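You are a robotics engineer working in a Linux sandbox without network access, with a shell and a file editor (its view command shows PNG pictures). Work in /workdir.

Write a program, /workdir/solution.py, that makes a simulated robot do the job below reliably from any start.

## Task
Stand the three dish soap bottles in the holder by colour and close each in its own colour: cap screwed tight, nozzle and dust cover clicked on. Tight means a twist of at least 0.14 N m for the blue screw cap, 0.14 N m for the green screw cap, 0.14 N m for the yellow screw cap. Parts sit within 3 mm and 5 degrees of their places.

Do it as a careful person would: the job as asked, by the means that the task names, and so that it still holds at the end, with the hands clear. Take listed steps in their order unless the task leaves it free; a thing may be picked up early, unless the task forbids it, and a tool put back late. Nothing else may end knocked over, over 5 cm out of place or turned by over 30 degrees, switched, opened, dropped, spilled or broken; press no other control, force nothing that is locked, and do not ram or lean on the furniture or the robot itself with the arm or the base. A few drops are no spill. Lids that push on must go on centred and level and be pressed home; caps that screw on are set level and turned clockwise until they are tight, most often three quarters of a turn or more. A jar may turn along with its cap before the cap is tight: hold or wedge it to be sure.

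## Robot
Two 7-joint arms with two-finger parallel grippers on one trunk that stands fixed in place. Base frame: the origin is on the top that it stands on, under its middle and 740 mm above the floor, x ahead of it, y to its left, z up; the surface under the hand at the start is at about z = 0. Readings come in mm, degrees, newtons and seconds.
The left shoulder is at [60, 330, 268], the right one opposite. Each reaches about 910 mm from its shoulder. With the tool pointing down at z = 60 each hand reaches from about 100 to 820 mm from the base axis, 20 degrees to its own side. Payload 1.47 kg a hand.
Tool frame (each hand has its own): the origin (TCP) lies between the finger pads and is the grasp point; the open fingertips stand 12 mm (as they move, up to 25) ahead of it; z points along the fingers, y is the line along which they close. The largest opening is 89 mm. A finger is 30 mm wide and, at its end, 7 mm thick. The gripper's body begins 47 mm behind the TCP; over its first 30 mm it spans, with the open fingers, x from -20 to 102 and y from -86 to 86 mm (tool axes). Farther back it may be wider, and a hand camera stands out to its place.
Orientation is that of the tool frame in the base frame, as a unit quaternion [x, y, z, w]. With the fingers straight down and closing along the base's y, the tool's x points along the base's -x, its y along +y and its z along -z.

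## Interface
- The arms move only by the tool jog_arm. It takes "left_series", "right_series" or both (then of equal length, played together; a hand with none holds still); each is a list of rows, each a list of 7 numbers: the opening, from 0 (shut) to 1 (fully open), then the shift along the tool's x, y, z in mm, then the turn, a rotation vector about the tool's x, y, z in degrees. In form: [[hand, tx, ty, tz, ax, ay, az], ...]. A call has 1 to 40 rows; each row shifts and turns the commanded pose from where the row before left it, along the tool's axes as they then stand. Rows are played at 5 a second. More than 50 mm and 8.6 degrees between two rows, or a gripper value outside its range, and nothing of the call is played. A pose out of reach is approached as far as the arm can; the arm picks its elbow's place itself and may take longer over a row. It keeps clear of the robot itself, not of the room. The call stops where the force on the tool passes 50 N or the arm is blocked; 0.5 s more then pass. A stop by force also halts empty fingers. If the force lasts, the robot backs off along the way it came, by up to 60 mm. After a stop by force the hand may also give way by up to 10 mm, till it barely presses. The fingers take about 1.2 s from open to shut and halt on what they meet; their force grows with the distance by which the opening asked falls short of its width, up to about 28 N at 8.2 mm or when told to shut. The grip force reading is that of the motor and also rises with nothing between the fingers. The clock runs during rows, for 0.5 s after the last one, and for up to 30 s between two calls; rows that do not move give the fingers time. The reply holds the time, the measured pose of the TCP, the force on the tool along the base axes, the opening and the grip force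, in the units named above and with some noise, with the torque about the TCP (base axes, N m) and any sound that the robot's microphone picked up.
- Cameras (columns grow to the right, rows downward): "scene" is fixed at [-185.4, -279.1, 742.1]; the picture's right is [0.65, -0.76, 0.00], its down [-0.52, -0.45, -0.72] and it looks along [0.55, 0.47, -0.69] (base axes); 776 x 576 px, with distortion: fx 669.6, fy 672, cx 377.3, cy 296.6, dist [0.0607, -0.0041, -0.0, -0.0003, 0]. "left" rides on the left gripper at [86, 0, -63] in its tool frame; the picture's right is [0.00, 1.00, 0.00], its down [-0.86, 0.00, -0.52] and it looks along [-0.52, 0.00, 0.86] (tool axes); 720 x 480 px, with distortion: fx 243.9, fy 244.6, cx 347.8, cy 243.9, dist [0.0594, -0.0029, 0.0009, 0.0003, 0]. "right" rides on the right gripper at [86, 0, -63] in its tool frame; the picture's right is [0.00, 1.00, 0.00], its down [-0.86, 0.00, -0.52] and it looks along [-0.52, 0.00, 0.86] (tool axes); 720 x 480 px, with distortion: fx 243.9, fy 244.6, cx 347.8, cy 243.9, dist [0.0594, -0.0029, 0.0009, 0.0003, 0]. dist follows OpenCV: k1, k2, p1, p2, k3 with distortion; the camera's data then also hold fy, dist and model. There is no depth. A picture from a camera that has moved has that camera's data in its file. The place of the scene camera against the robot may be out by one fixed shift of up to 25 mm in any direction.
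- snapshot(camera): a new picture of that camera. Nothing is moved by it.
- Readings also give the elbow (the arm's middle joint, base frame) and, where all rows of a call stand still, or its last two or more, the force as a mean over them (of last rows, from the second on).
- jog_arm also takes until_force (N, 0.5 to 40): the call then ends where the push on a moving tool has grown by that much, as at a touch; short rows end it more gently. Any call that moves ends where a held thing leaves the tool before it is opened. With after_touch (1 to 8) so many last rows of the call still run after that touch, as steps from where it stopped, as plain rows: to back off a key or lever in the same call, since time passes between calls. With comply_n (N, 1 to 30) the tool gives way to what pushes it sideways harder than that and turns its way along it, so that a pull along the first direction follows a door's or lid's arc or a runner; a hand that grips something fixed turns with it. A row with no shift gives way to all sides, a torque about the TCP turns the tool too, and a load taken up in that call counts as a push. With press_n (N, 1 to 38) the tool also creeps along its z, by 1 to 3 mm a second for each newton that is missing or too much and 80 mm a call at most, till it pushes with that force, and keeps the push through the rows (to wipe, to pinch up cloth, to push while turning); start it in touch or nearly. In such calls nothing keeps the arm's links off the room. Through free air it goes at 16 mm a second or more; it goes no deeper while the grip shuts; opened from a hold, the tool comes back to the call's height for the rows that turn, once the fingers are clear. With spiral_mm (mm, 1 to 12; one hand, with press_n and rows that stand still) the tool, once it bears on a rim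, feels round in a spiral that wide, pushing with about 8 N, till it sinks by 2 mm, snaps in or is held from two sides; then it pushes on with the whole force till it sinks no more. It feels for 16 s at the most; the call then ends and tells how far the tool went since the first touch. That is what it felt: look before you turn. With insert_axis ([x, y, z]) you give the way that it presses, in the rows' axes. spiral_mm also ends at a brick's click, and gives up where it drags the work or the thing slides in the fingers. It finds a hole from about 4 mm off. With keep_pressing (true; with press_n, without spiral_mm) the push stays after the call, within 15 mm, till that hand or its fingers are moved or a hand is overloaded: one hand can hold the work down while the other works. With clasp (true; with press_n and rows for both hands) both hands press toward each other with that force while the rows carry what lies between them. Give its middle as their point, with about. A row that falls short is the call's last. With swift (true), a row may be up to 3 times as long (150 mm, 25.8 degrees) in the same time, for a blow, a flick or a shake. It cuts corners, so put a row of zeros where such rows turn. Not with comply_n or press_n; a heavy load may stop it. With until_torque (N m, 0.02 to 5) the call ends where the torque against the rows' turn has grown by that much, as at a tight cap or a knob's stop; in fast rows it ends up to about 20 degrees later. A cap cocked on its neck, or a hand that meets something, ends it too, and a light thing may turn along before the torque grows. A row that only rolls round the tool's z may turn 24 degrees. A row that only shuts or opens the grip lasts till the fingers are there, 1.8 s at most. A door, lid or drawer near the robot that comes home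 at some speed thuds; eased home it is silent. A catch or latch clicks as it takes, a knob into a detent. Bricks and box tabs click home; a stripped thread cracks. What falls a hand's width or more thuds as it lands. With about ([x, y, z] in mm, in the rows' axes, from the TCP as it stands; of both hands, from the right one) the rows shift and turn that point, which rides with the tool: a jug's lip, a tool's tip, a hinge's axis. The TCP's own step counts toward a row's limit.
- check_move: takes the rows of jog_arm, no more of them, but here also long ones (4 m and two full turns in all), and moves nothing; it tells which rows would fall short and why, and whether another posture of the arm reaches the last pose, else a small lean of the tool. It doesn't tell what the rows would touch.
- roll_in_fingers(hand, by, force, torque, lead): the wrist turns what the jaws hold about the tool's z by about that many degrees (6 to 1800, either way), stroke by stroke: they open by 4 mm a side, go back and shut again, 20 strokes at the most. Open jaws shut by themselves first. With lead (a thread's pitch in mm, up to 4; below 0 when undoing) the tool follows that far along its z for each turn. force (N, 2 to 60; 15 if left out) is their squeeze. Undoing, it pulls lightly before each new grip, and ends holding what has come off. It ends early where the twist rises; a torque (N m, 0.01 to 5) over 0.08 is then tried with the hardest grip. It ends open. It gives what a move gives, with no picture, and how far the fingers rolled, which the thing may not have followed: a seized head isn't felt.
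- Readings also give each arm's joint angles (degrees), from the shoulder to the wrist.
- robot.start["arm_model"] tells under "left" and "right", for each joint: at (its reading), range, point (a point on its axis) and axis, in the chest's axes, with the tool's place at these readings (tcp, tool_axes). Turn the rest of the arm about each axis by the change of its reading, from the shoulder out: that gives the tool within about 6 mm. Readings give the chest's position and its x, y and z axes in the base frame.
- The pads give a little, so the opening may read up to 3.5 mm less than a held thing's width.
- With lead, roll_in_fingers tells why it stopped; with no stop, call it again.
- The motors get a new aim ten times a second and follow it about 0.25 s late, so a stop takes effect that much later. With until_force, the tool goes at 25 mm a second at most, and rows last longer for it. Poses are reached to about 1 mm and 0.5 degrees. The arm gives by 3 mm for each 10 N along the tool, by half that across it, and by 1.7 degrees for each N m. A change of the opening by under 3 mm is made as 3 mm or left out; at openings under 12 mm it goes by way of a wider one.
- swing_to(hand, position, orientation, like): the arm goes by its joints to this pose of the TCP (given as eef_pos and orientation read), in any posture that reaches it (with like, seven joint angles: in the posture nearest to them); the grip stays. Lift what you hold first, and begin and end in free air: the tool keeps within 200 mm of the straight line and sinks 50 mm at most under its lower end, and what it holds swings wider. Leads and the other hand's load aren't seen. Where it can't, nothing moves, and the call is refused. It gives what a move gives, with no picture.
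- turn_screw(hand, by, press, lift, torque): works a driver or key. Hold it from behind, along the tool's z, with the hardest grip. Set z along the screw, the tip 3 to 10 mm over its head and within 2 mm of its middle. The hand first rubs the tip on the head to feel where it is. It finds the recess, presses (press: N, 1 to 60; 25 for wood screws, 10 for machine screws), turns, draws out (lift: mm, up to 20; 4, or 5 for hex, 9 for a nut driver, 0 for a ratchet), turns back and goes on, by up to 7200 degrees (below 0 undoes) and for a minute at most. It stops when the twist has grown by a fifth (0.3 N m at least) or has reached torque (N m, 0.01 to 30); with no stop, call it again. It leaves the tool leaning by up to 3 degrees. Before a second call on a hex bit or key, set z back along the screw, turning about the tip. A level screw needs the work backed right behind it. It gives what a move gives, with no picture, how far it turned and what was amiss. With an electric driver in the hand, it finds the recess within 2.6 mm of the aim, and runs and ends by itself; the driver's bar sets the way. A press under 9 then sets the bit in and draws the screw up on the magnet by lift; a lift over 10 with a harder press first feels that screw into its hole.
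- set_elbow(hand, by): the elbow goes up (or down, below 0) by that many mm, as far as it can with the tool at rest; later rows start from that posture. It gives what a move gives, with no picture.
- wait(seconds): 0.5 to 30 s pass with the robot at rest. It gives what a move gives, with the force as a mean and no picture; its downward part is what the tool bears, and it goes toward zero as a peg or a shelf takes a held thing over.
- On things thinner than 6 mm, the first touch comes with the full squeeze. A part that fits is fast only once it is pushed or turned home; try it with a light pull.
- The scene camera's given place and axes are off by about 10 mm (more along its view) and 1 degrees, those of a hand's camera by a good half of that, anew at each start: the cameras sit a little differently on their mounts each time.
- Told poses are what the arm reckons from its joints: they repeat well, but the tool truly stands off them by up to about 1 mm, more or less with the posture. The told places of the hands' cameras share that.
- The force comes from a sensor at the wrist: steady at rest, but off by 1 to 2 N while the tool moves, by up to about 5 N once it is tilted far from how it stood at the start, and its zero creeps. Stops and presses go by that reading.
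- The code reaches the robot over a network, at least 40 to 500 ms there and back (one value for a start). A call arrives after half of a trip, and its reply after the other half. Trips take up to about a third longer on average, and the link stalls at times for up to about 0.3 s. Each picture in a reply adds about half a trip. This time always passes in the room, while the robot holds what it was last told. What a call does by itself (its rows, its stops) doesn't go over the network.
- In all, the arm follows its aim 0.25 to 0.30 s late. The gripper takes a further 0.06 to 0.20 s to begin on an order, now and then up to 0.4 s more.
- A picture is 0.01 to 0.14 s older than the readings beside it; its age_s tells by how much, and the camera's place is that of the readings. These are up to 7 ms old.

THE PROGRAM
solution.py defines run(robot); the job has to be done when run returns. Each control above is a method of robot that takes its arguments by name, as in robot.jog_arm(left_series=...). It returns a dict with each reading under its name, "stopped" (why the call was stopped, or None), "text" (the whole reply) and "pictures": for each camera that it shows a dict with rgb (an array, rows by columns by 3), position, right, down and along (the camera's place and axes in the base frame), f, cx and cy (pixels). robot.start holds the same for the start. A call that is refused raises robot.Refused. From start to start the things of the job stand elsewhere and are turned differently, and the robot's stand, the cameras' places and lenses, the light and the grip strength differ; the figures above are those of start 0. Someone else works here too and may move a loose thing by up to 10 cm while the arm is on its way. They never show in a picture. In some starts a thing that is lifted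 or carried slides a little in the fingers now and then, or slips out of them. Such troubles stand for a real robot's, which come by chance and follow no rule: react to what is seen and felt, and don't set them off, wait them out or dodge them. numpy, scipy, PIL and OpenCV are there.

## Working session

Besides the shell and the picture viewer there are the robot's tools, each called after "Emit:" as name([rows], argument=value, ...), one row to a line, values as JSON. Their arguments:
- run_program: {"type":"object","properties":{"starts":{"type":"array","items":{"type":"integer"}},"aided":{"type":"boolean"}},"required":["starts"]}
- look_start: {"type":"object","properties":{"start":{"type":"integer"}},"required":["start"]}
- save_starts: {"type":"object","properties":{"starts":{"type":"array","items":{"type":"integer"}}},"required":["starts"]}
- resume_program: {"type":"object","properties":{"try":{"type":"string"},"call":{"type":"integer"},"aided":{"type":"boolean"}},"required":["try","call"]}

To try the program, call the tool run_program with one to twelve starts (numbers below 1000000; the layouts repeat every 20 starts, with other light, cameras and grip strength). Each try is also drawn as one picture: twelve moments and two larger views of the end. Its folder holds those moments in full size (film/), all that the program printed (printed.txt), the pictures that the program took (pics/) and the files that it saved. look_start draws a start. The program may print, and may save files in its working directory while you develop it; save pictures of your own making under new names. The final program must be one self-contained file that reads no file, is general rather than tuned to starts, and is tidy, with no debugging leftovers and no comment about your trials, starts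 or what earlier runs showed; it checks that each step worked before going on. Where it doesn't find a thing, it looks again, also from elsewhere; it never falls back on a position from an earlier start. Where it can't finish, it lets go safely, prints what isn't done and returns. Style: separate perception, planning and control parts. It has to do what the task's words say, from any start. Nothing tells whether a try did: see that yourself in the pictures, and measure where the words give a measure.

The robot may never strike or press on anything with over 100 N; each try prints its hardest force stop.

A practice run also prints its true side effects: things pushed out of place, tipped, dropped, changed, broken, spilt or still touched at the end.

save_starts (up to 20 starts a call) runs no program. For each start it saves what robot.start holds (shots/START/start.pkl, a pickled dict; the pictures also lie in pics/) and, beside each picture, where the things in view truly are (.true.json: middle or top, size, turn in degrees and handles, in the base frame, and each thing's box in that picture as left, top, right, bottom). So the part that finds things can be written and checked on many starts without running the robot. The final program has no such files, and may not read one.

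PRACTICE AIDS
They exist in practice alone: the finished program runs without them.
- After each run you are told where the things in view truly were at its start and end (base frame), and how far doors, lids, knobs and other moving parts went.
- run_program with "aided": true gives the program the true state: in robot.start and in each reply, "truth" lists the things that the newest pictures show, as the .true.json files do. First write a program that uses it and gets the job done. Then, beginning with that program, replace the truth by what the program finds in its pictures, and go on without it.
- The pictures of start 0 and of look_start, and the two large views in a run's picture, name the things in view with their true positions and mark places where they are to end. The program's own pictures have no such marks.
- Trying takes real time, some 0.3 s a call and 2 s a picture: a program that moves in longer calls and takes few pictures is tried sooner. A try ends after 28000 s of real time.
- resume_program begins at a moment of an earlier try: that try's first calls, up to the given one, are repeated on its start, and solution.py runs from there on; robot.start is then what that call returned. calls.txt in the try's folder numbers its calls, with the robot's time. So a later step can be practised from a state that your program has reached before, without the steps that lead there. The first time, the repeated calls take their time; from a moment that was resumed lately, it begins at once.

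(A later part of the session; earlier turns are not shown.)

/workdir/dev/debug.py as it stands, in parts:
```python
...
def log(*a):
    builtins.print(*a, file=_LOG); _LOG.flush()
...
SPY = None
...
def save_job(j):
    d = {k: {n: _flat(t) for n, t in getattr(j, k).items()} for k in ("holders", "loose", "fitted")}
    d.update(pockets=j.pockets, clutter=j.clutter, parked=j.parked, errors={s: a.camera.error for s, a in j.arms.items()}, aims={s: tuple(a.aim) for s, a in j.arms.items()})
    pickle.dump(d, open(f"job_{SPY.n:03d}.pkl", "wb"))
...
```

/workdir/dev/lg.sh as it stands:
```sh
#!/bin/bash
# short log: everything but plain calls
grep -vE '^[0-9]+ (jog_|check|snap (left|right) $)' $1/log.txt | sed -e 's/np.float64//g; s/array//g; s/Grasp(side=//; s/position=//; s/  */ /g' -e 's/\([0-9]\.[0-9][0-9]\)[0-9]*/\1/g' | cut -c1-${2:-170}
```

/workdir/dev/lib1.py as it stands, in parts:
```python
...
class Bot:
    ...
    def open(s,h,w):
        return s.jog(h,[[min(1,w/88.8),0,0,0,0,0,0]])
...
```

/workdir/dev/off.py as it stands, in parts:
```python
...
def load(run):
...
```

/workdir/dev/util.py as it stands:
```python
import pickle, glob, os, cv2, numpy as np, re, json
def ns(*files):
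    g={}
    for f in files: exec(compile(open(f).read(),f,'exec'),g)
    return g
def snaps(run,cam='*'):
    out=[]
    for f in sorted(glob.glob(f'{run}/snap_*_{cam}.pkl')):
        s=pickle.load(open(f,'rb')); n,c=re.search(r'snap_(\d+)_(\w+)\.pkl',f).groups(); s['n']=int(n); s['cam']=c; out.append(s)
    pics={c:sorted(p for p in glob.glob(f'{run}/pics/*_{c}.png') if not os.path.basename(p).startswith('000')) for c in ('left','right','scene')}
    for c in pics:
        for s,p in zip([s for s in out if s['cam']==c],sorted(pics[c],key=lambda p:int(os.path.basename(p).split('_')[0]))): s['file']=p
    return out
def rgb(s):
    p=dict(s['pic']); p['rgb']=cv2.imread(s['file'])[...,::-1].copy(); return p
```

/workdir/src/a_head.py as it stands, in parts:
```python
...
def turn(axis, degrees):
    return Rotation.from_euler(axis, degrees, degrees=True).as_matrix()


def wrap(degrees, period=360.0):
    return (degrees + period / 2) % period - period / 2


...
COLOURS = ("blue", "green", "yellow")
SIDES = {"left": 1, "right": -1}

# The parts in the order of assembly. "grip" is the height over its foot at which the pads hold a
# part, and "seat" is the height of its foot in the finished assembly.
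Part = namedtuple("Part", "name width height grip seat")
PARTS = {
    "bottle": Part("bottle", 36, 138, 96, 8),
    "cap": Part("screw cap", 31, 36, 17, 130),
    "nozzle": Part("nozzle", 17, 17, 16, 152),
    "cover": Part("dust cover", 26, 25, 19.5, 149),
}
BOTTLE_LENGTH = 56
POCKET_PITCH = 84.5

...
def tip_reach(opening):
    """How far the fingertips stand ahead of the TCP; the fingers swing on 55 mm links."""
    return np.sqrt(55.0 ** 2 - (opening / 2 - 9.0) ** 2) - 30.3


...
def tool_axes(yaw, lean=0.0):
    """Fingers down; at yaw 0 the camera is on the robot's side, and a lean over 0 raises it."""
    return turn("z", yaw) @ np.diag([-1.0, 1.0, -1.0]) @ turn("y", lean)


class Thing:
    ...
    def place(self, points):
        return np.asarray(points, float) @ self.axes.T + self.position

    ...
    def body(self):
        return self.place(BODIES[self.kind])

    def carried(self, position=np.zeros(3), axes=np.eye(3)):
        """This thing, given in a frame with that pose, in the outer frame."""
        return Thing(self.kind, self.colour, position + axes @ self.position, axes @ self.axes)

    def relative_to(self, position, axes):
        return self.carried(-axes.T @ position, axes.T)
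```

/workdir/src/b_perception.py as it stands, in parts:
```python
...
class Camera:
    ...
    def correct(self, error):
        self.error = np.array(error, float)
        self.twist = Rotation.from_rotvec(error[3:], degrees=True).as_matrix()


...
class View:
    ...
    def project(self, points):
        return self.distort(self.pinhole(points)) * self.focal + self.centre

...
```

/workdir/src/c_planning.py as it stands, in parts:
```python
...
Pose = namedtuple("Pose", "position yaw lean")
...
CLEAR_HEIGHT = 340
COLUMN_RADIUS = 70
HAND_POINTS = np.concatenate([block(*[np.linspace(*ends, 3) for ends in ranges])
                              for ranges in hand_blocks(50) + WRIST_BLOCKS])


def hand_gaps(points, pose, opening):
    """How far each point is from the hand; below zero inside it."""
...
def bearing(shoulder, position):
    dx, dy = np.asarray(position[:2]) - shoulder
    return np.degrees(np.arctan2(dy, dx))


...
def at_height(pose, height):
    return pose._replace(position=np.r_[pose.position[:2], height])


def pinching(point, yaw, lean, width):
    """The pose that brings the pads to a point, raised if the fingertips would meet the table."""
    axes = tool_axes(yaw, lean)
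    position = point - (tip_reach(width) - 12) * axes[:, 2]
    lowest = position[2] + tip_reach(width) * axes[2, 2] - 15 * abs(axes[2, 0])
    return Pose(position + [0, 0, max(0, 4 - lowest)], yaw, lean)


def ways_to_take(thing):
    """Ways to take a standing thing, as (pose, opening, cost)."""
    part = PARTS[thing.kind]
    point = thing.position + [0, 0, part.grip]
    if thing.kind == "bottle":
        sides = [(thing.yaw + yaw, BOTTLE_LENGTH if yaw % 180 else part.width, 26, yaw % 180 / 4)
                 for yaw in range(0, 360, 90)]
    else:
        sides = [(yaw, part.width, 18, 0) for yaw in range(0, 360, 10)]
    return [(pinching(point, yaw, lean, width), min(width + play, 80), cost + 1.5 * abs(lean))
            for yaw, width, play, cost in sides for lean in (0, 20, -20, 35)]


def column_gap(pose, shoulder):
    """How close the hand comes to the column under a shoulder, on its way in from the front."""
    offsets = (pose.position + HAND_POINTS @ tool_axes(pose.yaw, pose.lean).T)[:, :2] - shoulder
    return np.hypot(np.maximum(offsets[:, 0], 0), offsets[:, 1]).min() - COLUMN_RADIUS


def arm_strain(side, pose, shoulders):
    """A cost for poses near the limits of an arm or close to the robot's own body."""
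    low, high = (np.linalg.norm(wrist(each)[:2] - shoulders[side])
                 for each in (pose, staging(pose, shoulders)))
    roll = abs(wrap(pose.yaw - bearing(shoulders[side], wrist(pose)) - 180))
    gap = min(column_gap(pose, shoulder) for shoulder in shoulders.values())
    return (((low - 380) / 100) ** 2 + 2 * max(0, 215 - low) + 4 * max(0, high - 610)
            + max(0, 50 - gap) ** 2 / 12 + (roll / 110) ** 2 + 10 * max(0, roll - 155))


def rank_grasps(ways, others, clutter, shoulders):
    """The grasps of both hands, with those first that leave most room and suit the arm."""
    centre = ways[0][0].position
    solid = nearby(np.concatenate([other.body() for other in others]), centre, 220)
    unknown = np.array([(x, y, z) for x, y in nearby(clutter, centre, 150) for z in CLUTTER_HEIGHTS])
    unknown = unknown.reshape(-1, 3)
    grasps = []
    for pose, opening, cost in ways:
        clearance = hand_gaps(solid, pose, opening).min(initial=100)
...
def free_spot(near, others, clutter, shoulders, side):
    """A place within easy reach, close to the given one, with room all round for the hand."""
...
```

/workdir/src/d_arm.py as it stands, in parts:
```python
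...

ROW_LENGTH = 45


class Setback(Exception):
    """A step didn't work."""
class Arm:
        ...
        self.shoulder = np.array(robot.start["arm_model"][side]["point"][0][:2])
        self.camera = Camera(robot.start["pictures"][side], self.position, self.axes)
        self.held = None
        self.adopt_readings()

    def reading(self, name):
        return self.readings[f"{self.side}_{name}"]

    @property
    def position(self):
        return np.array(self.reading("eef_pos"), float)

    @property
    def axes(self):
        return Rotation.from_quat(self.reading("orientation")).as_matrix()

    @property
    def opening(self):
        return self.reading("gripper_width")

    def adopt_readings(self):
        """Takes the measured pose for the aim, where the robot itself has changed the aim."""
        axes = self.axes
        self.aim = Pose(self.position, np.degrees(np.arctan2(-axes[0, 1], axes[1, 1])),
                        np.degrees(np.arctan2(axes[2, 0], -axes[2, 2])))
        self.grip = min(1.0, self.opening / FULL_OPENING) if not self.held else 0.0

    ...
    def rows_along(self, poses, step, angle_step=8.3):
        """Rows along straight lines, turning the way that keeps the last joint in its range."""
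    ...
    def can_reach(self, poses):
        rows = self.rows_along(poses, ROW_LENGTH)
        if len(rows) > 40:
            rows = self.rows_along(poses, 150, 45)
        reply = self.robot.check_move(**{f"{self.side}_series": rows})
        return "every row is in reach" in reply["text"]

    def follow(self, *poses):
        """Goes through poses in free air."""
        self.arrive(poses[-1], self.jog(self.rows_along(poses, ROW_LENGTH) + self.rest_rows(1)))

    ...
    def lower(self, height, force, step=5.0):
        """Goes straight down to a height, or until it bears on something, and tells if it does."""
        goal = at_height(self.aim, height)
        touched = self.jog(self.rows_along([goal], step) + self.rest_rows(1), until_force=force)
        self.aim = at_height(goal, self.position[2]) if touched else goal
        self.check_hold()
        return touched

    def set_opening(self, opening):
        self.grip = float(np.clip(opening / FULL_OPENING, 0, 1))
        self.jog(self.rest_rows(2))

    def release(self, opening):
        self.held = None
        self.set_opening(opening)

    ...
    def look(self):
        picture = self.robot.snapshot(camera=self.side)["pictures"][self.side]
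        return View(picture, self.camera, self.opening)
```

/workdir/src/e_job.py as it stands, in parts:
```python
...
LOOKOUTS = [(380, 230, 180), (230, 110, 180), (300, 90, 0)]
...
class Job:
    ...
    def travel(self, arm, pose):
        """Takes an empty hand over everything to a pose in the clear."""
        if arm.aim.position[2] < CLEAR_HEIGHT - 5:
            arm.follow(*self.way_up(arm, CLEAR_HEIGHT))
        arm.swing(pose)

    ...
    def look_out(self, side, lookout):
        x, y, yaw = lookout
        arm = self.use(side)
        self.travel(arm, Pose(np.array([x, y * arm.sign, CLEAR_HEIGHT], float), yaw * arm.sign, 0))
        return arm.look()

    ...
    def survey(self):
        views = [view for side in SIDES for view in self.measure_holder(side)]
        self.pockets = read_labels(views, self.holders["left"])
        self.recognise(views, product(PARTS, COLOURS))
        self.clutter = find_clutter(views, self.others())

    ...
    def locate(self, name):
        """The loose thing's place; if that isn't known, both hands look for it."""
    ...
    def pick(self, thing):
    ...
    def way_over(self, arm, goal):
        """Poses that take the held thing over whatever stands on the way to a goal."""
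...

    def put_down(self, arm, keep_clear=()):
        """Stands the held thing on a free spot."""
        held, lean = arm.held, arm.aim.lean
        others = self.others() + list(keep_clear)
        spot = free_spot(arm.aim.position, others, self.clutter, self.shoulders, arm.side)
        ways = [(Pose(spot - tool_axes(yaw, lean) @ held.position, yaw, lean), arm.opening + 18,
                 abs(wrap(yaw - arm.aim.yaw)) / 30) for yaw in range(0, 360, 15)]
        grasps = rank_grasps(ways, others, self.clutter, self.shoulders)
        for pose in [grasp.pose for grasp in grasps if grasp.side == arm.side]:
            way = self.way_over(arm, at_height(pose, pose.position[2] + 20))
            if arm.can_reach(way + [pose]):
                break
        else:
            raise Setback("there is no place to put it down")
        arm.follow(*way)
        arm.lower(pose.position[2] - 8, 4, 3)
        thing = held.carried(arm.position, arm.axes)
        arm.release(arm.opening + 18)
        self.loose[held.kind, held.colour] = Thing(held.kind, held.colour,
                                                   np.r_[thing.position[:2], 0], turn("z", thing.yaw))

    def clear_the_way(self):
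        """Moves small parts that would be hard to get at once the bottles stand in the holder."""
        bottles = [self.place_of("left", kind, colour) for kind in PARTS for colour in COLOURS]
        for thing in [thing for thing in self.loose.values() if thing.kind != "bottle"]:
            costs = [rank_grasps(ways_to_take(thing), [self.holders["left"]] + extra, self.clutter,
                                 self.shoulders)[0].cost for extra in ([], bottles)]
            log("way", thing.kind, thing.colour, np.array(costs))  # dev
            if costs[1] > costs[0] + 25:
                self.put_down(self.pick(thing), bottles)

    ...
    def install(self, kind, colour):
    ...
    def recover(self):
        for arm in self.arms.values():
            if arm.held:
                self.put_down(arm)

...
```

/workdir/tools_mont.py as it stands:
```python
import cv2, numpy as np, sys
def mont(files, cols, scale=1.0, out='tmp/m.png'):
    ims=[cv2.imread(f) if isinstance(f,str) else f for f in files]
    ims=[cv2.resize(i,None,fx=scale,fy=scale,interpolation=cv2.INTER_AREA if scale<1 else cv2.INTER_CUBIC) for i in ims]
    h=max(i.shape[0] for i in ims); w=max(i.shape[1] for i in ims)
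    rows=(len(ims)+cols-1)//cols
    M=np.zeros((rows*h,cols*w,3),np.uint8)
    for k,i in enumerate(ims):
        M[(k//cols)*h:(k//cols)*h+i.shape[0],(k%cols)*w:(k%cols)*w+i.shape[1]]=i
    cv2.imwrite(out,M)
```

```bash
cd /workdir && python3 - <<'E'
p='src/a_head.py'; s=open(p).read()
s=s.replace('''    @property
    def is_round(self):''','''    @property
    def is_upright(self):
        return self.axes[2, 2] > 0.9

    @property
    def middle(self):
        return self.place((0, 0, PARTS[self.kind].height / 2))

    @property
    def is_round(self):''')
s+='''

def resting(kind, colour, spot, axes=np.eye(3)):
    """A thing that rests on the table with these axes and its middle over that spot."""
    thing = Thing(kind, colour, (0, 0, 0), axes)
    thing.position = np.r_[spot[:2] - thing.middle[:2], -thing.body()[:, 2].min()]
    return thing
'''
open(p,'w').write(s)

p='src/c_planning.py'; s=open(p).read()
s=s.replace("max(0, 4 - lowest)","max(0, 3.5 - lowest)")
a=s.index("def ways_to_take("); b=s.index("def column_gap(")
s=s[:a]+'''def ways_to_take(thing):
    """Ways to take a thing, as (pose, opening, cost)."""
    part = PARTS[thing.kind]
    point, leans = np.r_[thing.position[:2], part.grip], (0, 20, -20, 35)
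    if thing.is_round:
        yaws = range(0, 360, 10)
    elif thing.is_upright:
        yaws = thing.yaw + np.arange(0, 360, 90)
    else:
        point = thing.place((0, 0, min(part.grip, part.height - 6, 80)))
        yaws = bearing((0, 0), thing.axes[:, 2]) + np.array([0, 180])
    if not thing.is_upright:
        leans += LEAN_RANGE
    ways = []
    for yaw, lean in product(yaws, leans):
        held = thing.relative_to(point, tool_axes(yaw, lean))
        width = np.ptp(held.body()[:, 1])
        gain = uprightness(held, lean_to_put_down(held)) - thing.axes[2, 2]
        cost = 1.5 * abs(lean) if thing.is_upright else abs(lean) / 3 + 100 * (gain < 0.5)
        ways.append((pinching(point, yaw, lean, width), min(width + part.play, 80),
                     cost + width - part.width))
    return ways


def uprightness(held, lean):
    return (tool_axes(0, lean) @ held.axes)[2, 2]


def lean_to_put_down(held):
    """The lean that stands the held thing up, or else lays it level."""
    low, high = LEAN_RANGE
    leans = np.arange(low, high + 6, 1.0)
    ups = np.array([uprightness(held, lean) for lean in leans])
    return leans[np.argmax(ups) if ups.max() > STANDS_FROM[held.kind] else np.argmin(np.abs(ups))]


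'''+s[b:]
s=s.replace('''COLUMN_RADIUS = 70
''','''COLUMN_RADIUS = 70
# The leans that keep the camera and the wrist off the table.
LEAN_RANGE = (-30, 60)
# How nearly upright (as a cosine) a part has to be let go to settle on its foot.
STANDS_FROM = {"bottle": 0.995, "cap": 0.85, "nozzle": 0.95, "cover": 0.95}
''')
s=s.replace("cost + 1.5 * abs(lean)","cost + 1.5 * abs(lean)")
open(p,'w').write(s)
p='src/a_head.py'; s=open(p).read()
a=s.index("# The parts in the order"); b=s.index("POCKET_PITCH")
s=s[:a]+'''# The parts in the order of assembly. "grip" is the height over its foot at which the pads hold a
# part, "play" how much wider the fingers open for it, and "seat" the height of its foot when fitted.
Part = namedtuple("Part", "name width height grip play seat")
PARTS = {
    "bottle": Part("bottle", 36, 138, 96, 26, 8),
    "cap": Part("screw cap", 31, 36, 17, 18, 130),
    "nozzle": Part("nozzle", 17, 17, 16, 18, 152),
    "cover": Part("dust cover", 26, 25, 19.5, 18, 149),
}
'''+s[b:]
open(p,'w').write(s)

p='src/e_job.py'; s=open(p).read()
a=s.index("    def put_down(self"); b=s.index("    def clear_the_way(self):")
s=s[:a]+'''    def put_down(self, arm, keep_clear=(), lean=None):
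        """Sets the held thing on a free spot, upright if the hand can lean that far."""
        held, others = arm.held, self.others() + list(keep_clear)
        lean = lean_to_put_down(held) if lean is None else lean
        spot = free_spot(arm.aim.position, others, self.clutter, self.shoulders, arm.side)
        ways = [(putting(held, spot, yaw, lean), arm.opening + 18, abs(wrap(yaw - arm.aim.yaw)) / 30)
                for yaw in range(0, 360, 15)]
        grasps = rank_grasps(ways, others, self.clutter, self.shoulders)
        for pose in [grasp.pose for grasp in grasps if grasp.side == arm.side]:
            way = self.way_over(arm, at_height(pose, pose.position[2] + 20))
            log("put", pose)  # dev
            if arm.can_reach(way + [pose]):
                break
        else:
            raise Setback("there is no place to put it down")
        arm.follow(*way)
        arm.lower(pose.position[2] - 10, 4, 3)
        thing = held.carried(arm.position, arm.axes)
        arm.release(arm.opening + 18)
        self.loose[held.kind, held.colour] = resting(held.kind, held.colour, thing.middle, thing.axes)

'''+s[b:]
open(p,'w').write(s)
p='src/c_planning.py'; s=open(p).read()
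s=s.replace('''def column_gap(''','''def putting(held, spot, yaw, lean):
    """The pose that rests the held thing on a spot, or the fingertips if they reach farther."""
    axes, width = tool_axes(yaw, lean), np.ptp(held.body()[:, 1])
    position = resting(held.kind, held.colour, spot, axes @ held.axes).position - axes @ held.position
    return Pose(np.r_[position[:2], max(position[2], tip_drop(lean, width))], yaw, lean)


def column_gap(''')
a=s.index("def pinching("); b=s.index("def ways_to_take(")
s=s[:a]+'''def tip_drop(lean, width):
    """How far the fingertips' lowest corner is under the TCP."""
    return tip_reach(width) * np.cos(np.radians(lean)) + 15 * abs(np.sin(np.radians(lean)))


def pinching(point, yaw, lean, width):
    """The pose that brings the pads to a point, raised if the fingertips would meet the table."""
    position = point - (tip_reach(width) - 12) * tool_axes(yaw, lean)[:, 2]
    return Pose(np.r_[position[:2], max(position[2], tip_drop(lean, width) + 3.5)], yaw, lean)


'''+s[b:]
open(p,'w').write(s)
p='src/d_arm.py'; s=open(p).read()
s=s.replace("self.rows_along(poses, ROW_LENGTH)","self.rows_along(poses, self.pace)")
s=s.replace('''ROW_LENGTH = 45


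''','')
s=s.replace('''    def adopt_readings(self):''','''    @property
    def pace(self):
        """The length of a row in free air; a load is carried gently."""
        return 25 if self.held else 45

    def adopt_readings(self):''')
open(p,'w').write(s)
E
cat > dev/lay_job.py <<'E'
def look_round(job,arm,spot):
    top=max([o.body()[:,2].max() for o in job.others() if np.linalg.norm(o.position[:2]-spot[:2])<170]+[0])
    z=max(90,top+50); b=bearing(arm.shoulder,spot)
    job.travel(arm,Pose(np.r_[spot[:2],340],b+180,0)); arm.set_opening(88)
    for d in (0,100,-100):
        y=b+180+d; p=Pose(np.r_[spot[:2],z]+turn('z',y)@[-15,0,0],y,0)
        arm.follow(p); arm.look()
    log("LOOKED",SPY.n,spot)
def forced(job,thing,want):
    global ways_to_take
    old=ways_to_take
    def w(t):
        if t.is_upright:
            pt=np.r_[t.position[:2],min(PARTS[t.kind].grip,80)]
            ys=range(0,360,15) if t.is_round else t.yaw+np.array([90,270])
            wd=PARTS[t.kind].width if t.is_round else 56
            return [(pinching(pt,y,-30,wd),min(80,wd+20),0) for y in ys]
        return [x for x in old(t) if x[0].lean==-30 and abs(wrap(x[0].yaw-bearing((0,0),t.axes[:,2])))<5]
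    ways_to_take=w
    try: return job.pick(thing)
    finally: ways_to_take=old
def run(robot):
    job=Job(robot); job.survey()
    for c in COLOURS: job.install('bottle',c) if c!='yellow' else None
    r=int(job.holders['left'].position[1]>25)
    for k,(kind,colour) in enumerate(list(product(('cover','nozzle','cap'),COLOURS))+[('bottle','yellow')]):
        log("=====",kind,colour); save_job(job)
        try:
            job.recover()
            arm=forced(job,job.locate((kind,colour)),0); job.put_down(arm,lean=60)
            t=job.loose[kind,colour]; log("laid",t.middle,t.axes[:,2]); look_round(job,arm,t.middle)
            if kind in('cover','nozzle') and (k+r)%2:
                tt=SPY.truth[colour+' '+PARTS[kind].name]; t=job.loose[kind,colour]=resting(kind,colour,np.array(tt['centre']),t.axes)
                arm=forced(job,t,0); job.put_down(arm,lean=60)
                t=job.loose[kind,colour]; log("laid",t.middle,t.axes[:,2]); look_round(job,arm,t.middle)
        except Setback as e: log("SETBACK",e)
    job.recover()
    for side in SIDES:
        for l in LOOKOUTS: job.look_out(side,l)
    log("TRUTH",[(n,t['centre'],t['tilt'],t['yaw']) for n,t in SPY.truth.items()])
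E
cat src/[a-e]_*.py dev/lay_job.py dev/debug.py > solution.py; python3 -m py_compile solution.py; python3 - <<'E'
exec(open('/workdir/dev/off.py').read())
t=time.time()
for th in [resting('cap','blue',np.array([200,0.])),resting('bottle','blue',np.array([200,0.]),turn('z',20)),resting('nozzle','blue',np.array([200,0.]),turn('y',90)),resting('cover','blue',np.array([200,0.]),turn('y',180))]:
    w=ways_to_take(th); print(th.position,len(w),[(int(a[0].yaw),a[0].lean,a[0].position.round(0).tolist(),round(a[1]),round(a[2])) for a in sorted(w,key=lambda a:a[2])[:4]],time.time()-t)
E
```

```text
[200.   0.  -0.] 144 [(50, 0, [200.0, 0.0, 29.0], 49, 0), (140, 0, [200.0, 0.0, 29.0], 49, 0), (130, 0, [200.0, 0.0, 29.0], 49, 0), (40, 0, [200.0, 0.0, 29.0], 49, 0)] 0.41754937171936035
[200.   0.  -0.] 16 [(19, 0, [200.0, 0.0, 108.0], 62, 0), (200, 0, [200.0, 0.0, 108.0], 62, 0), (290, 0, [200.0, 0.0, 105.0], 80, 20), (110, 0, [200.0, 0.0, 105.0], 80, 20)] 0.4642796516418457
[191.5   0.    8.5] 12 [(180, -20, [207.0, -0.0, 32.0], 35, 7), (180, -30, [209.0, -0.0, 32.0], 35, 10), (0, 60, [213.0, 0.0, 29.0], 35, 20), (0, 0, [202.0, 0.0, 28.0], 35, 100)] 0.4990425109863281
[200.   0.  25.] 216 [(50, 0, [200.0, 0.0, 32.0], 44, 0), (130, 0, [200.0, 0.0, 32.0], 44, 0), (140, 0, [200.0, 0.0, 32.0], 44, 0), (310, 0, [200.0, 0.0, 32.0], 44, 0)] 1.056459665298462
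```

Emit:
run_program(starts=[3,6,12], aided=true)

```text
start 3: the program ran to its end; ended at 716 s after 354 calls; force stops 0; side effects: none; picture: runs/022_start3/film.png
truly, at the start (base frame, mm): blue dish soap bottle middle [391.0, -188.0, 69.0], turned 40.0 degrees; green dish soap bottle middle [429.0, 157.0, 69.0], turned 101.0 degrees; yellow dish soap bottle middle [389.0, 251.0, 69.0], turned 170.0 degrees; blue screw cap middle [364.0, 326.0, 18.0], turned -153.0 degrees; blue nozzle middle [235.0, -265.0, 9.0], turned -166.0 degrees; blue dust cover middle [156.0, -17.0, 13.0], turned -150.0 degrees; green screw cap middle [263.0, -133.0, 18.0], turned -92.0 degrees; green nozzle middle [262.0, 230.0, 9.0], turned -56.0 degrees; green dust cover middle [257.0, 78.0, 13.0], turned -49.0 degrees; yellow screw cap middle [283.0, 168.0, 18.0], turned -113.0 degrees; yellow nozzle middle [265.0, -10.0, 9.0], turned -90.0 degrees; yellow dust cover middle [328.0, 227.0, 13.0], turned -170.0 degrees; leaflet middle [573.0, 40.0, 133.0], turned -91.0 degrees; pump barrel middle [360.0, -335.0, 42.0], turned -90.0 degrees; ball cage middle [270.0, -335.0, 9.0], turned -90.0 degrees; gasket middle [337.0, -425.0, 19.0], turned -90.0 degrees
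truly, at the end (base frame, mm): blue dish soap bottle middle [341.0, 85.0, 77.0], turned 90.0 degrees; green dish soap bottle middle [340.0, 1.0, 77.0], turned -90.0 degrees; yellow dish soap bottle middle [389.0, 251.0, 69.0], turned 170.0 degrees; blue screw cap middle [255.0, 231.0, 18.0], turned -18.0 degrees; blue nozzle middle [268.0, -208.0, 9.0], turned 51.0 degrees; blue dust cover middle [171.0, -25.0, 13.0], turned 150.0 degrees; green screw cap middle [263.0, -133.0, 18.0], turned -92.0 degrees; green nozzle middle [158.0, 111.0, 9.0], turned -4.0 degrees; green dust cover middle [220.0, 81.0, 13.0], turned 76.0 degrees; yellow screw cap middle [215.0, 2.0, 13.0], turned 127.0 degrees; yellow nozzle middle [234.0, -19.0, 8.0], turned 1.0 degrees; yellow dust cover middle [215.0, 155.0, 13.0], turned 180.0 degrees; leaflet middle [573.0, 40.0, 133.0], turned -91.0 degrees; pump barrel middle [360.0, -335.0, 42.0], turned -90.0 degrees; ball cage middle [270.0, -335.0, 9.0], turned -90.0 degrees

start 6: the program ran to its end; ended at 734 s after 352 calls; force stops 0; side effects: none; picture: runs/022_start6/film.png
truly, at the start (base frame, mm): blue dish soap bottle middle [360.0, -172.0, 69.0], turned -100.0 degrees; green dish soap bottle middle [375.0, 293.0, 69.0], turned -79.0 degrees; yellow dish soap bottle middle [452.0, 342.0, 69.0], turned -109.0 degrees; blue screw cap middle [309.0, 273.0, 18.0], turned -113.0 degrees; blue nozzle middle [307.0, -84.0, 9.0], turned 10.0 degrees; blue dust cover middle [262.0, 130.0, 13.0], turned -79.0 degrees; green screw cap middle [237.0, -172.0, 18.0], turned 160.0 degrees; green nozzle middle [145.0, 87.0, 9.0], turned 1.0 degrees; green dust cover middle [318.0, 159.0, 13.0], turned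 111.0 degrees; yellow screw cap middle [205.0, 84.0, 18.0], turned 145.0 degrees; yellow nozzle middle [268.0, -85.0, 9.0], turned -19.0 degrees; yellow dust cover middle [245.0, 250.0, 13.0], turned -168.0 degrees; pump barrel middle [410.0, -285.0, 42.0], turned -90.0 degrees; ball cage middle [320.0, -285.0, 9.0], turned -90.0 degrees; gasket middle [387.0, -375.0, 19.0], turned -90.0 degrees; valve ball middle [325.0, -375.0, 19.0], turned -90.0 degrees
truly, at the end (base frame, mm): blue dish soap bottle middle [390.0, 135.0, 77.0], turned -90.0 degrees; green dish soap bottle middle [390.0, 50.0, 77.0], turned 90.0 degrees; yellow dish soap bottle middle [380.0, 300.0, 18.0], turned -45.0 degrees; blue screw cap middle [303.0, 285.0, 15.0], turned 135.0 degrees; blue nozzle middle [288.0, -102.0, 9.0], turned -44.0 degrees; blue dust cover middle [262.0, 121.0, 13.0], turned 180.0 degrees; green screw cap middle [230.0, -168.0, 13.0], turned 38.0 degrees; green nozzle middle [202.0, -1.0, 9.0], turned -150.0 degrees; green dust cover middle [269.0, 190.0, 13.0], turned -74.0 degrees; yellow screw cap middle [206.0, 78.0, 16.0], turned -15.0 degrees; yellow nozzle middle [260.0, -96.0, 8.0], turned -142.0 degrees; yellow dust cover middle [269.0, 51.0, 13.0], turned 134.0 degrees; pump barrel middle [410.0, -285.0, 42.0], turned -90.0 degrees; ball cage middle [320.0, -285.0, 9.0], turned -90.0 degrees; leaflet middle [558.0, 49.0, 133.0], turned -78.0 degrees; valve ball middle [325.0, -375.0, 19.0], turned -90.0 degrees

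start 12: the program ran to its end; ended at 641 s after 325 calls; force stops 0; side effects: none; picture: runs/022_start12/film.png
truly, at the start (base frame, mm): blue dish soap bottle middle [313.0, -228.0, 69.0], turned 118.0 degrees; green dish soap bottle middle [419.0, 147.0, 69.0], turned -64.0 degrees; yellow dish soap bottle middle [486.0, 306.0, 69.0], turned -104.0 degrees; blue screw cap middle [281.0, 330.0, 18.0], turned -106.0 degrees; blue nozzle middle [198.0, -95.0, 9.0], turned -86.0 degrees; blue dust cover middle [218.0, 113.0, 13.0], turned 53.0 degrees; green screw cap middle [244.0, -143.0, 18.0], turned 78.0 degrees; green nozzle middle [258.0, 174.0, 9.0], turned -70.0 degrees; green dust cover middle [264.0, 50.0, 13.0], turned 129.0 degrees; yellow screw cap middle [326.0, 207.0, 18.0], turned -31.0 degrees; yellow nozzle middle [202.0, 43.0, 9.0], turned 50.0 degrees; yellow dust cover middle [267.0, 252.0, 13.0], turned -130.0 degrees; leaflet middle [576.0, -11.0, 133.0], turned -92.0 degrees; pump barrel middle [360.0, -335.0, 42.0], turned -90.0 degrees; ball cage middle [270.0, -335.0, 9.0], turned -90.0 degrees
truly, at the end (base frame, mm): blue dish soap bottle middle [340.0, 85.0, 77.0], turned 90.0 degrees; green dish soap bottle middle [341.0, 0.0, 77.0], turned 90.0 degrees; yellow dish soap bottle middle [449.0, 301.0, 18.0], turned -150.0 degrees; blue screw cap middle [393.0, 222.0, 16.0], turned 30.0 degrees; blue nozzle middle [172.0, -84.0, 9.0], turned 80.0 degrees; blue dust cover middle [222.0, 109.0, 13.0], turned 90.0 degrees; green screw cap middle [248.0, -136.0, 16.0], turned -136.0 degrees; green nozzle middle [224.0, 169.0, 9.0], turned 103.0 degrees; green dust cover middle [227.0, -25.0, 13.0],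 turned -74.0 degrees; yellow screw cap middle [319.0, 213.0, 16.0], turned -60.0 degrees; yellow nozzle middle [203.0, 33.0, 9.0], turned 58.0 degrees; yellow dust cover middle [345.0, 303.0, 13.0], turned -159.0 degrees; leaflet middle [576.0, -11.0, 133.0], turned -92.0 degrees; pump barrel middle [360.0, -335.0, 42.0], turned -90.0 degrees; ball cage middle [270.0, -335.0, 9.0], turned -90.0 degrees
```

```bash
cd /workdir && for s in 3 6 12; do echo "--- $s"; dev/lg.sh runs/022_start$s 230 | sed -n '/===== cover blue/,$p' | grep -E "^(=====|laid|SETBACK|[0-9]+ snap)" | sed -e 's/dust cover/D/g; s/screw cap/C/g; s/snap [a-z]* //; s/\.0//g; s/dish soap//' | tr '\n' ' ' | sed 's/=====/\n/g' | cut -c1-420; echo; grep -hE "heard|leant|stopped in|out of reach" runs/022_start$s/log.txt | grep -v "as was asked" | sed -E 's/^([0-9]+ [a-z_]+ .).*q \[[^]]*\]/\1/' | cut -c1-200; done
```

```text
--- 3

 cover blue 83 [('green  bottle', [340, 1, 77], 0)] laid [170. -20.4 13.1] [0.5 0.9 0. ] 97 [('blue D', [168, -24, 13], 90)] 
 cover green laid [219.9 80.3 13. ] [-1. 0.3 -0. ] 124 [('green D', [220, 81, 13], 90)] SETBACK no hand can get at it 
 cover yellow laid [219.7 149.9 13. ] [-0. -1. -0.] 149 [('yellow D', [215, 155, 13], 90)] 
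 nozzle blue 163 [('blue nozzle', [233, -265, 9], 0)] laid [ 269.7 -209.4 8.5] [-0.9 0.5 0. ] 172 [('blue nozzle', [267, -208, 9], 88)] laid [ 270.2 -209.8 9.2] [-0. -0.1 -1. ] 
 nozzle green laid [160.3 109.7 8.5] [-0. -1. -0.] 227 [('blue D', [171, -25, 13], 89), ('green nozzle', [158, 111, 9], 88)] 
 nozzle yellow laid [230.3 -50.1 8.5] [-0. 1. -0.] 253 [('yellow nozzle', [227, -45, 9], 88)] laid [229.3 -50.8 9.1] [ 0.1 0. -1. ] 278 [('yellow nozzle', [235, -19, 9], 88)] 
 cap blue SETBACK the left arm didn't get through 
 cap green SETBACK the left arm didn't get through 
 cap yellow 309 [('blue C', [255, 231, 18], 0)] laid [230.3 10.4 15.5] [-0.9 -0.5 0. ] 325 [('yellow C', [215, 2, 13], 121)] 
 bottle yellow SETBACK it has shifted 

295 jog_ l ['left hand out of reach, approached as far as the arm can: row 35 (row 35: joint 2, 4 at its end (1 is at the shoulder); short by 4.0 mm and 8.0 degrees)']
296 jog_ l ['left hand out of reach, approached as far as the arm can: row 6 (row 6: joint 2, 4 at its end (1 is at the shoulder); short by 11.0 mm and 0.0 degrees)']
--- 6

 cover blue 83 [('green  bottle', [391, 50, 77], 0)] laid [260. 120.5 13. ] [-0. -1. 0.] 98 [('blue D', [262, 121, 13], 90)] SETBACK no hand can get at it 
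 cover green laid [268.9 190.5 13. ] [-1. -0.3 -0. ] 124 [('green D', [269, 190, 13], 90)] 
 cover yellow laid [270.1 50.7 13. ] [-0.7 -0.7 0. ] 149 [('yellow D', [269, 51, 13], 90)] SETBACK no hand can get at it 
 nozzle blue laid [ 319.6 -120.4 8.5] [-0.9 0.5 0. ] SETBACK the left arm didn't get through 
 nozzle green 172 [('blue nozzle', [288, -102, 9], 180)] laid [182.3 18.7 8.5] [ 1. -0.3 0. ] 186 [('green nozzle', [189, 27, 8], 88)] laid [180.5 20.5 8.8] [ 0. 0. -1.] 211 [('green nozzle', [202, -1, 9], 88)] 
 nozzle yellow 225 [('yellow nozzle', [267, -87, 9], 0)] laid [269.5 -89.4 8.5] [-0.9 0.5 0. ] 234 [('yellow nozzle', [260, -96, 8], 88)] 
 cap blue laid [309.5 280. 15.5] [-0.7 -0.7 -0. ] 259 [('blue C', [314, 276, 16], 92)] 
 cap green laid [ 239.7 -169.9 15.6] [-0.7 0.7 0. ] 284 [('green C', [230, -168, 13], 121)] 
 cap yellow laid [199.8 79.4 15.5] [-0.3 -1. 0. ] 309 [('yellow C', [206, 78, 16], 90)] 
 bottle yellow laid [380.2 299.7 18.2] [ 0.7 0.7 -0. ] 333 [('yellow  bottle', [380, 300, 18], 90), ('blue C', [303, 285, 15], 90)] 

181 jog_ l ['the left forearm leant on something, up to 6 N']
182 jog_ l ['the left forearm leant on something, up to 6 N']
--- 12

 cover blue 83 [('green  bottle', [341, 0, 77], 0)] laid [219.8 109.7 13. ] [-1. -0. 0.] 97 [('blue D', [222, 109, 13], 90)] 
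 cover green laid [220.5 -19.9 13. ] [-1. -0.3 0. ] 122 [('green D', [227, -25, 13], 90)] SETBACK no hand can get at it 
 cover yellow laid [329.7 280. 13. ] [ 0.5 0.9 -0. ] 145 [('yellow D', [345, 303, 13], 180)] 
 nozzle blue laid [190.3 -99.7 8.5] [-0.7 0.7 -0. ] 169 [('blue nozzle', [172, -84, 9], 180)] SETBACK no hand can get at it 
 nozzle green laid [249.9 169.8 8.5] [-1. -0. -0.] 195 [('green nozzle', [224, 169, 9], 180)] 
 nozzle yellow laid [199.9 39.9 8.5] [-1. 0.3 -0. ] 220 [('yellow nozzle', [203, 33, 9], 88)] SETBACK no hand can get at it 
 cap blue laid [390. 220. 15.5] [-0.5 0.9 -0. ] 243 [('blue C', [393, 222, 16], 90)] 
 cap green laid [ 240.2 -139.8 15.5] [-0.7 0.7 -0. ] SETBACK the left arm didn't get through 
 cap yellow 269 [('green C', [248, -136, 16], 90)] laid [320.2 210.3 15.5] [-0.9 -0.5 0. ] 283 [('yellow C', [319, 213, 16], 90)] 
 bottle yellow laid [449.4 300.5 18.3] [-0.5 0.9 0. ] 306 [('yellow  bottle', [449, 301, 18], 90)] 
```

```bash
cd /workdir && cat > dev/lying.py <<'E'
exec(open('/workdir/dev/off.py').read())
import re
def cases(run):
    """(kind, colour, truth, [views]) of every look round"""
    st,cams,V,T=load(run); out=[]; cur=None
    for l in open(run+'/log.txt'):
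        if l.startswith('calib'):
            cams[l.split()[1]].correct(eval(l[l.rindex('['):]))
        if l.startswith('====='): cur=tuple(l.split()[1:3])
        if l.startswith('LOOKED'):
            n=int(l.split()[1]); vs=sorted([v for s in V for v in V[s] if v.n<=n],key=lambda v:v.n)[-3:]
            t=[v.truth[cur] for v in vs if cur in v.truth]
            if t: out.append((cur[0],cur[1],t[-1],vs))
    return out,V
def crop(v,p,r=28,size=150):
    c=v.project(np.array(p,float)); h=r*244/np.linalg.norm(np.array(p)-v.position)*1.1
    M=np.array([[size/2/h,0,size/2-c[0]*size/2/h],[0,size/2/h,size/2-c[1]*size/2/h]])
    return cv2.warpAffine(np.ascontiguousarray(v.rgb[...,::-1]),M,(size,size),flags=cv2.INTER_CUBIC)
E
python3 - <<'E'
exec(open('/workdir/dev/lying.py').read())
C=[c for s in (3,6,12) for c in cases(f'runs/022_start{s}')[0]]
for name,kinds in (('a',('cover',)),('b',('nozzle',))):
    tiles=[]
    for k,c,t,vs in C:
        if k in kinds:
            row=np.hstack([crop(v,t['centre'],22 if k=='cover' else 16,140) for v in vs]); cv2.putText(row,f"{t['tilt']} {t['yaw']}",(2,12),0,0.45,(255,255,255),1); tiles.append(row)
    while len(tiles)%3: tiles.append(tiles[0]*0)
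    cv2.imwrite(f'tmp/{name}.png',np.vstack([np.hstack(tiles[i:i+3]) for i in range(0,len(tiles),3)]))
a,b=cv2.imread('tmp/a.png'),cv2.imread('tmp/b.png'); cv2.imwrite('tmp/a.png',np.vstack([a,b]))
print(t)
E
```

```text
{'name': 'yellow dish soap bottle', 'centre': [449.0, 301.0, 18.0], 'size': [56.0, 36.0, 138.0], 'yaw': -150.0, 'tilt': 90, 'foot_top_z': [0.0, 36.0]}
```

View /workdir/tmp/a.png

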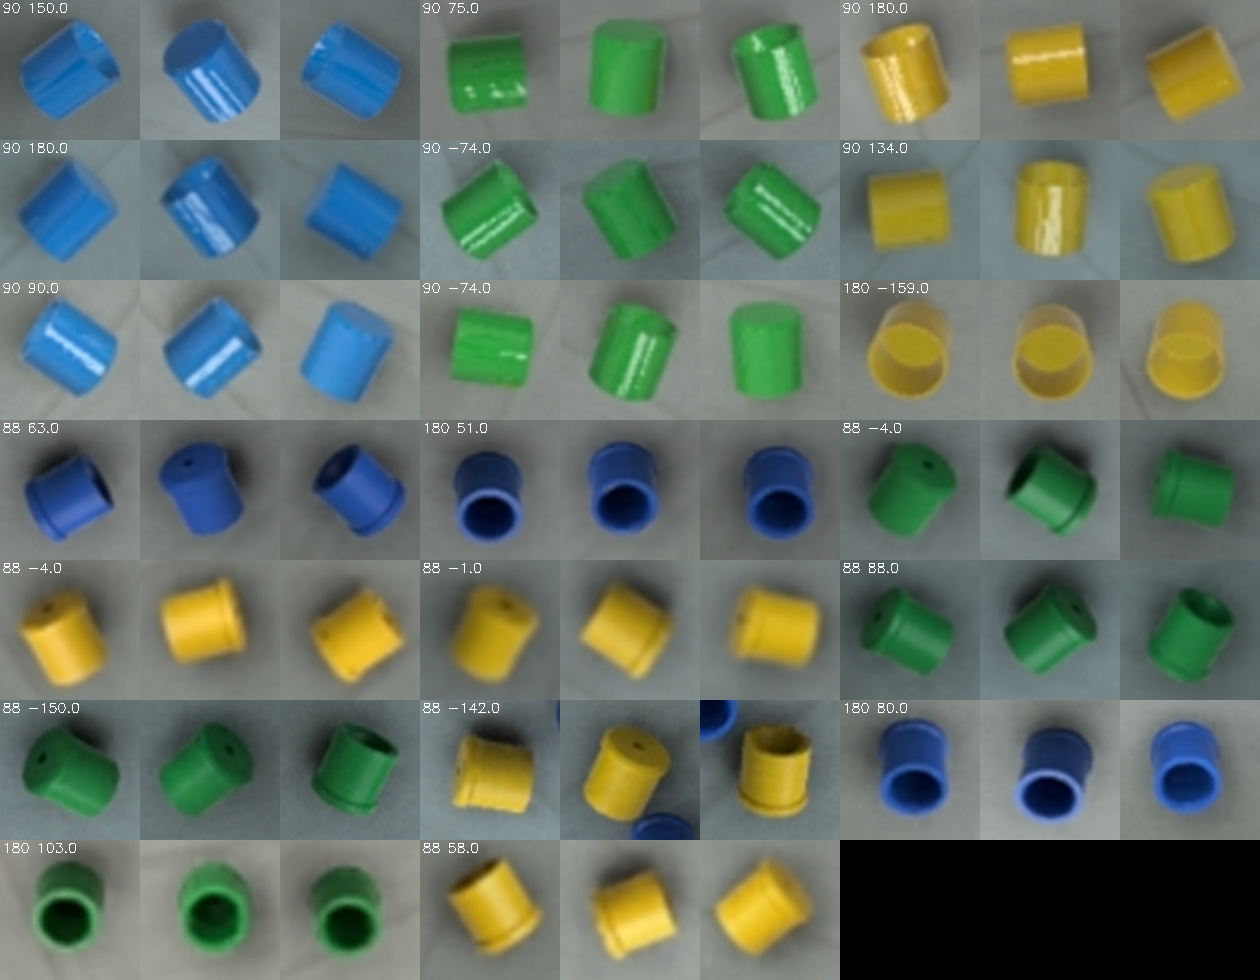

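```bash
cd /workdir && dev/lg.sh runs/022_start6 200 | grep -B3 -A1 "laid \[182" | cut -c1-200; grep -E "^18[0-3] " runs/022_start6/log.txt | cut -c1-250; echo; grep -E "^29[3-5] " runs/022_start3/log.txt | cut -c1-200; grep -B2 "^295 " runs/022_start3/log.txt | grep put; grep -B3 "didn't get" runs/022_start{6,12}/log.txt | cut -c1-260; grep -B6 -m1 "no hand" runs/022_start12/log.txt | cut -c1-200
python3 - <<'E'
exec(open('/workdir/dev/lying.py').read())
C=[c for s in (3,6,12) for c in cases(f'runs/022_start{s}')[0]]
tiles=[]
for k,c,t,vs in C:
    if k in ('cap','bottle'):
        row=np.hstack([crop(v,t['centre'],26 if k=='cap' else 80,140) for v in vs]); cv2.putText(row,f"{t['tilt']} {t['yaw']}",(2,12),0,0.45,(255,255,255),1); tiles.append(row)
while len(tiles)%3: tiles.append(tiles[0]*0)
cv2.imwrite(f'tmp/a.png',np.vstack([np.hstack(tiles[i:i+3]) for i in range(0,len(tiles),3)]))
E
```

```text
held [ 9.6 0. 31.8] 17.00 17.3
in hand (([-11.1, 15.5, 8.5, 1.3]), ((1.0), (0.54)))
put Pose(([203. , 13.8, 25.3]), yaw=345, lean=60)
laid [182.3 18.7 8.5] [ 1. -0.3 0. ]
183 swin l 379.8 {'position': [182.29, 18.74, 340.0]} [182.5, 19.2, 339.6] yaw111.4 F [-0.2, 0.7, -0.3] Tz 0.01 w 35.6 0.1 q [67, -28, 1, 125, 1, 83, -1] 
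180 jog_ l 372.4 {'until_force': 4} [205.3, 12.7, 25.9] yaw-14.8 F [0.2, 2.3, -0.4] Tz 0.36 w 17.3 28.0 q [171, -69, -117, 111, -19, 84, -124] ['the left forearm leant on something, up to 8 N', 'stopped in row 10 (left hand): the force on the tool ch
181 jog_ l 374.2  [204.9, 13.6, 25.9] yaw-14.9 F [-0.2, 2.8, -1.3] Tz 0.36 w 35.6 0.0 q [171, -68, -117, 111, -19, 84, -124] ['the left forearm leant on something, up to 6 N']
182 jog_ l 376.7  [203.4, 14.0, 340.0] yaw-14.9 F [-0.1, 2.6, -1.3] Tz 0.32 w 35.6 0.1 q [160, -49, -88, 99, 6, 111, -108] ['the left forearm leant on something, up to 6 N']
183 swin l 379.8 {'position': [182.29718543533463, 18.74590692277856, 340.0]} [182.5, 19.2, 339.6] yaw111.4 F [-0.2, 0.7, -0.3] Tz 0.01 w 35.6 0.1 q [67, -28, 1, 125, 1, 83, -1] 

293 check l ['left hand would fall short: row 8, 9 (row 8: joint 2, 4 at its end (1 is at the shoulder); short by 12.0 mm and 34.0 degrees; another posture of the arm reaches the last pose)']
294 check l ['every row is in reach']
295 jog_ l 593.7  [274.5, 268.1, 210.2] yaw144.8 F [1.0, 0.8, 0.3] Tz -0.12 w 30.8 27.5 q [40, -116, -41, 181, -43, 82, 5] ['left hand out of reach, approached as far as the arm can: row 35 (row 35: j
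put Pose(position=array([273.5, 243.4,  25.1]), yaw=75, lean=60)
runs/022_start6/log.txt-167 jog_ l 345.8  [299.2, -108.6, 33.7] yaw150.0 F [0.4, 0.1, 1.0] Tz 0.01 w 34.8 0.0 q [50, 56, 35, 132, 49, -82, -19] 
runs/022_start6/log.txt-laid [ 319.6 -120.4    8.5] [-0.9  0.5  0. ]
runs/022_start6/log.txt-168 jog_ l 348.3  [299.1, -108.2, 357.8] yaw150.0 F [0.3, 0.2, 0.9] Tz 0.01 w 34.8 0.1 q [31, 0, 58, 119, 107, -50, -76] 
runs/022_start6/log.txt:SETBACK the left arm didn't get through
--
runs/022_start12/log.txt-264 jog_ l 518.8  [230.5, -130.0, 28.0] yaw135.1 F [0.4, -0.6, -0.4] Tz 0.02 w 49.1 0.0 q [104, 46, -13, 144, 41, -60, 16] 
runs/022_start12/log.txt-laid [ 240.2 -139.8   15.5] [-0.7  0.7 -0. ]
runs/022_start12/log.txt-265 jog_ l 521.3  [230.3, -129.6, 353.0] yaw135.1 F [0.5, -0.8, -0.6] Tz 0.03 w 49.1 0.1 q [112, -6, -15, 126, 102, -46, -76] 
runs/022_start12/log.txt:SETBACK the left arm didn't get through
122 snap left [('green dust cover', [227.0, -25.0, 13.0], 90)]
123 jog_ l 244.9  [233.4, -11.1, 196.0] yaw-145.4 F [0.2, -0.4, -0.1] Tz 0.0 w 88.4 0.0 q [55, -15, 7, 138, 2, 57, 96] 
124 snap left 
125 jog_ l 251.1  [206.2, -24.3, 195.9] yaw14.5 F [0.1, -0.2, 0.0] Tz 0.0 w 88.4 0.1 q [78, -14, -10, 137, -3, 57, -96] 
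126 snap left 
LOOKED 126 [220.5 -19.9  13. ]
SETBACK no hand can get at it
```

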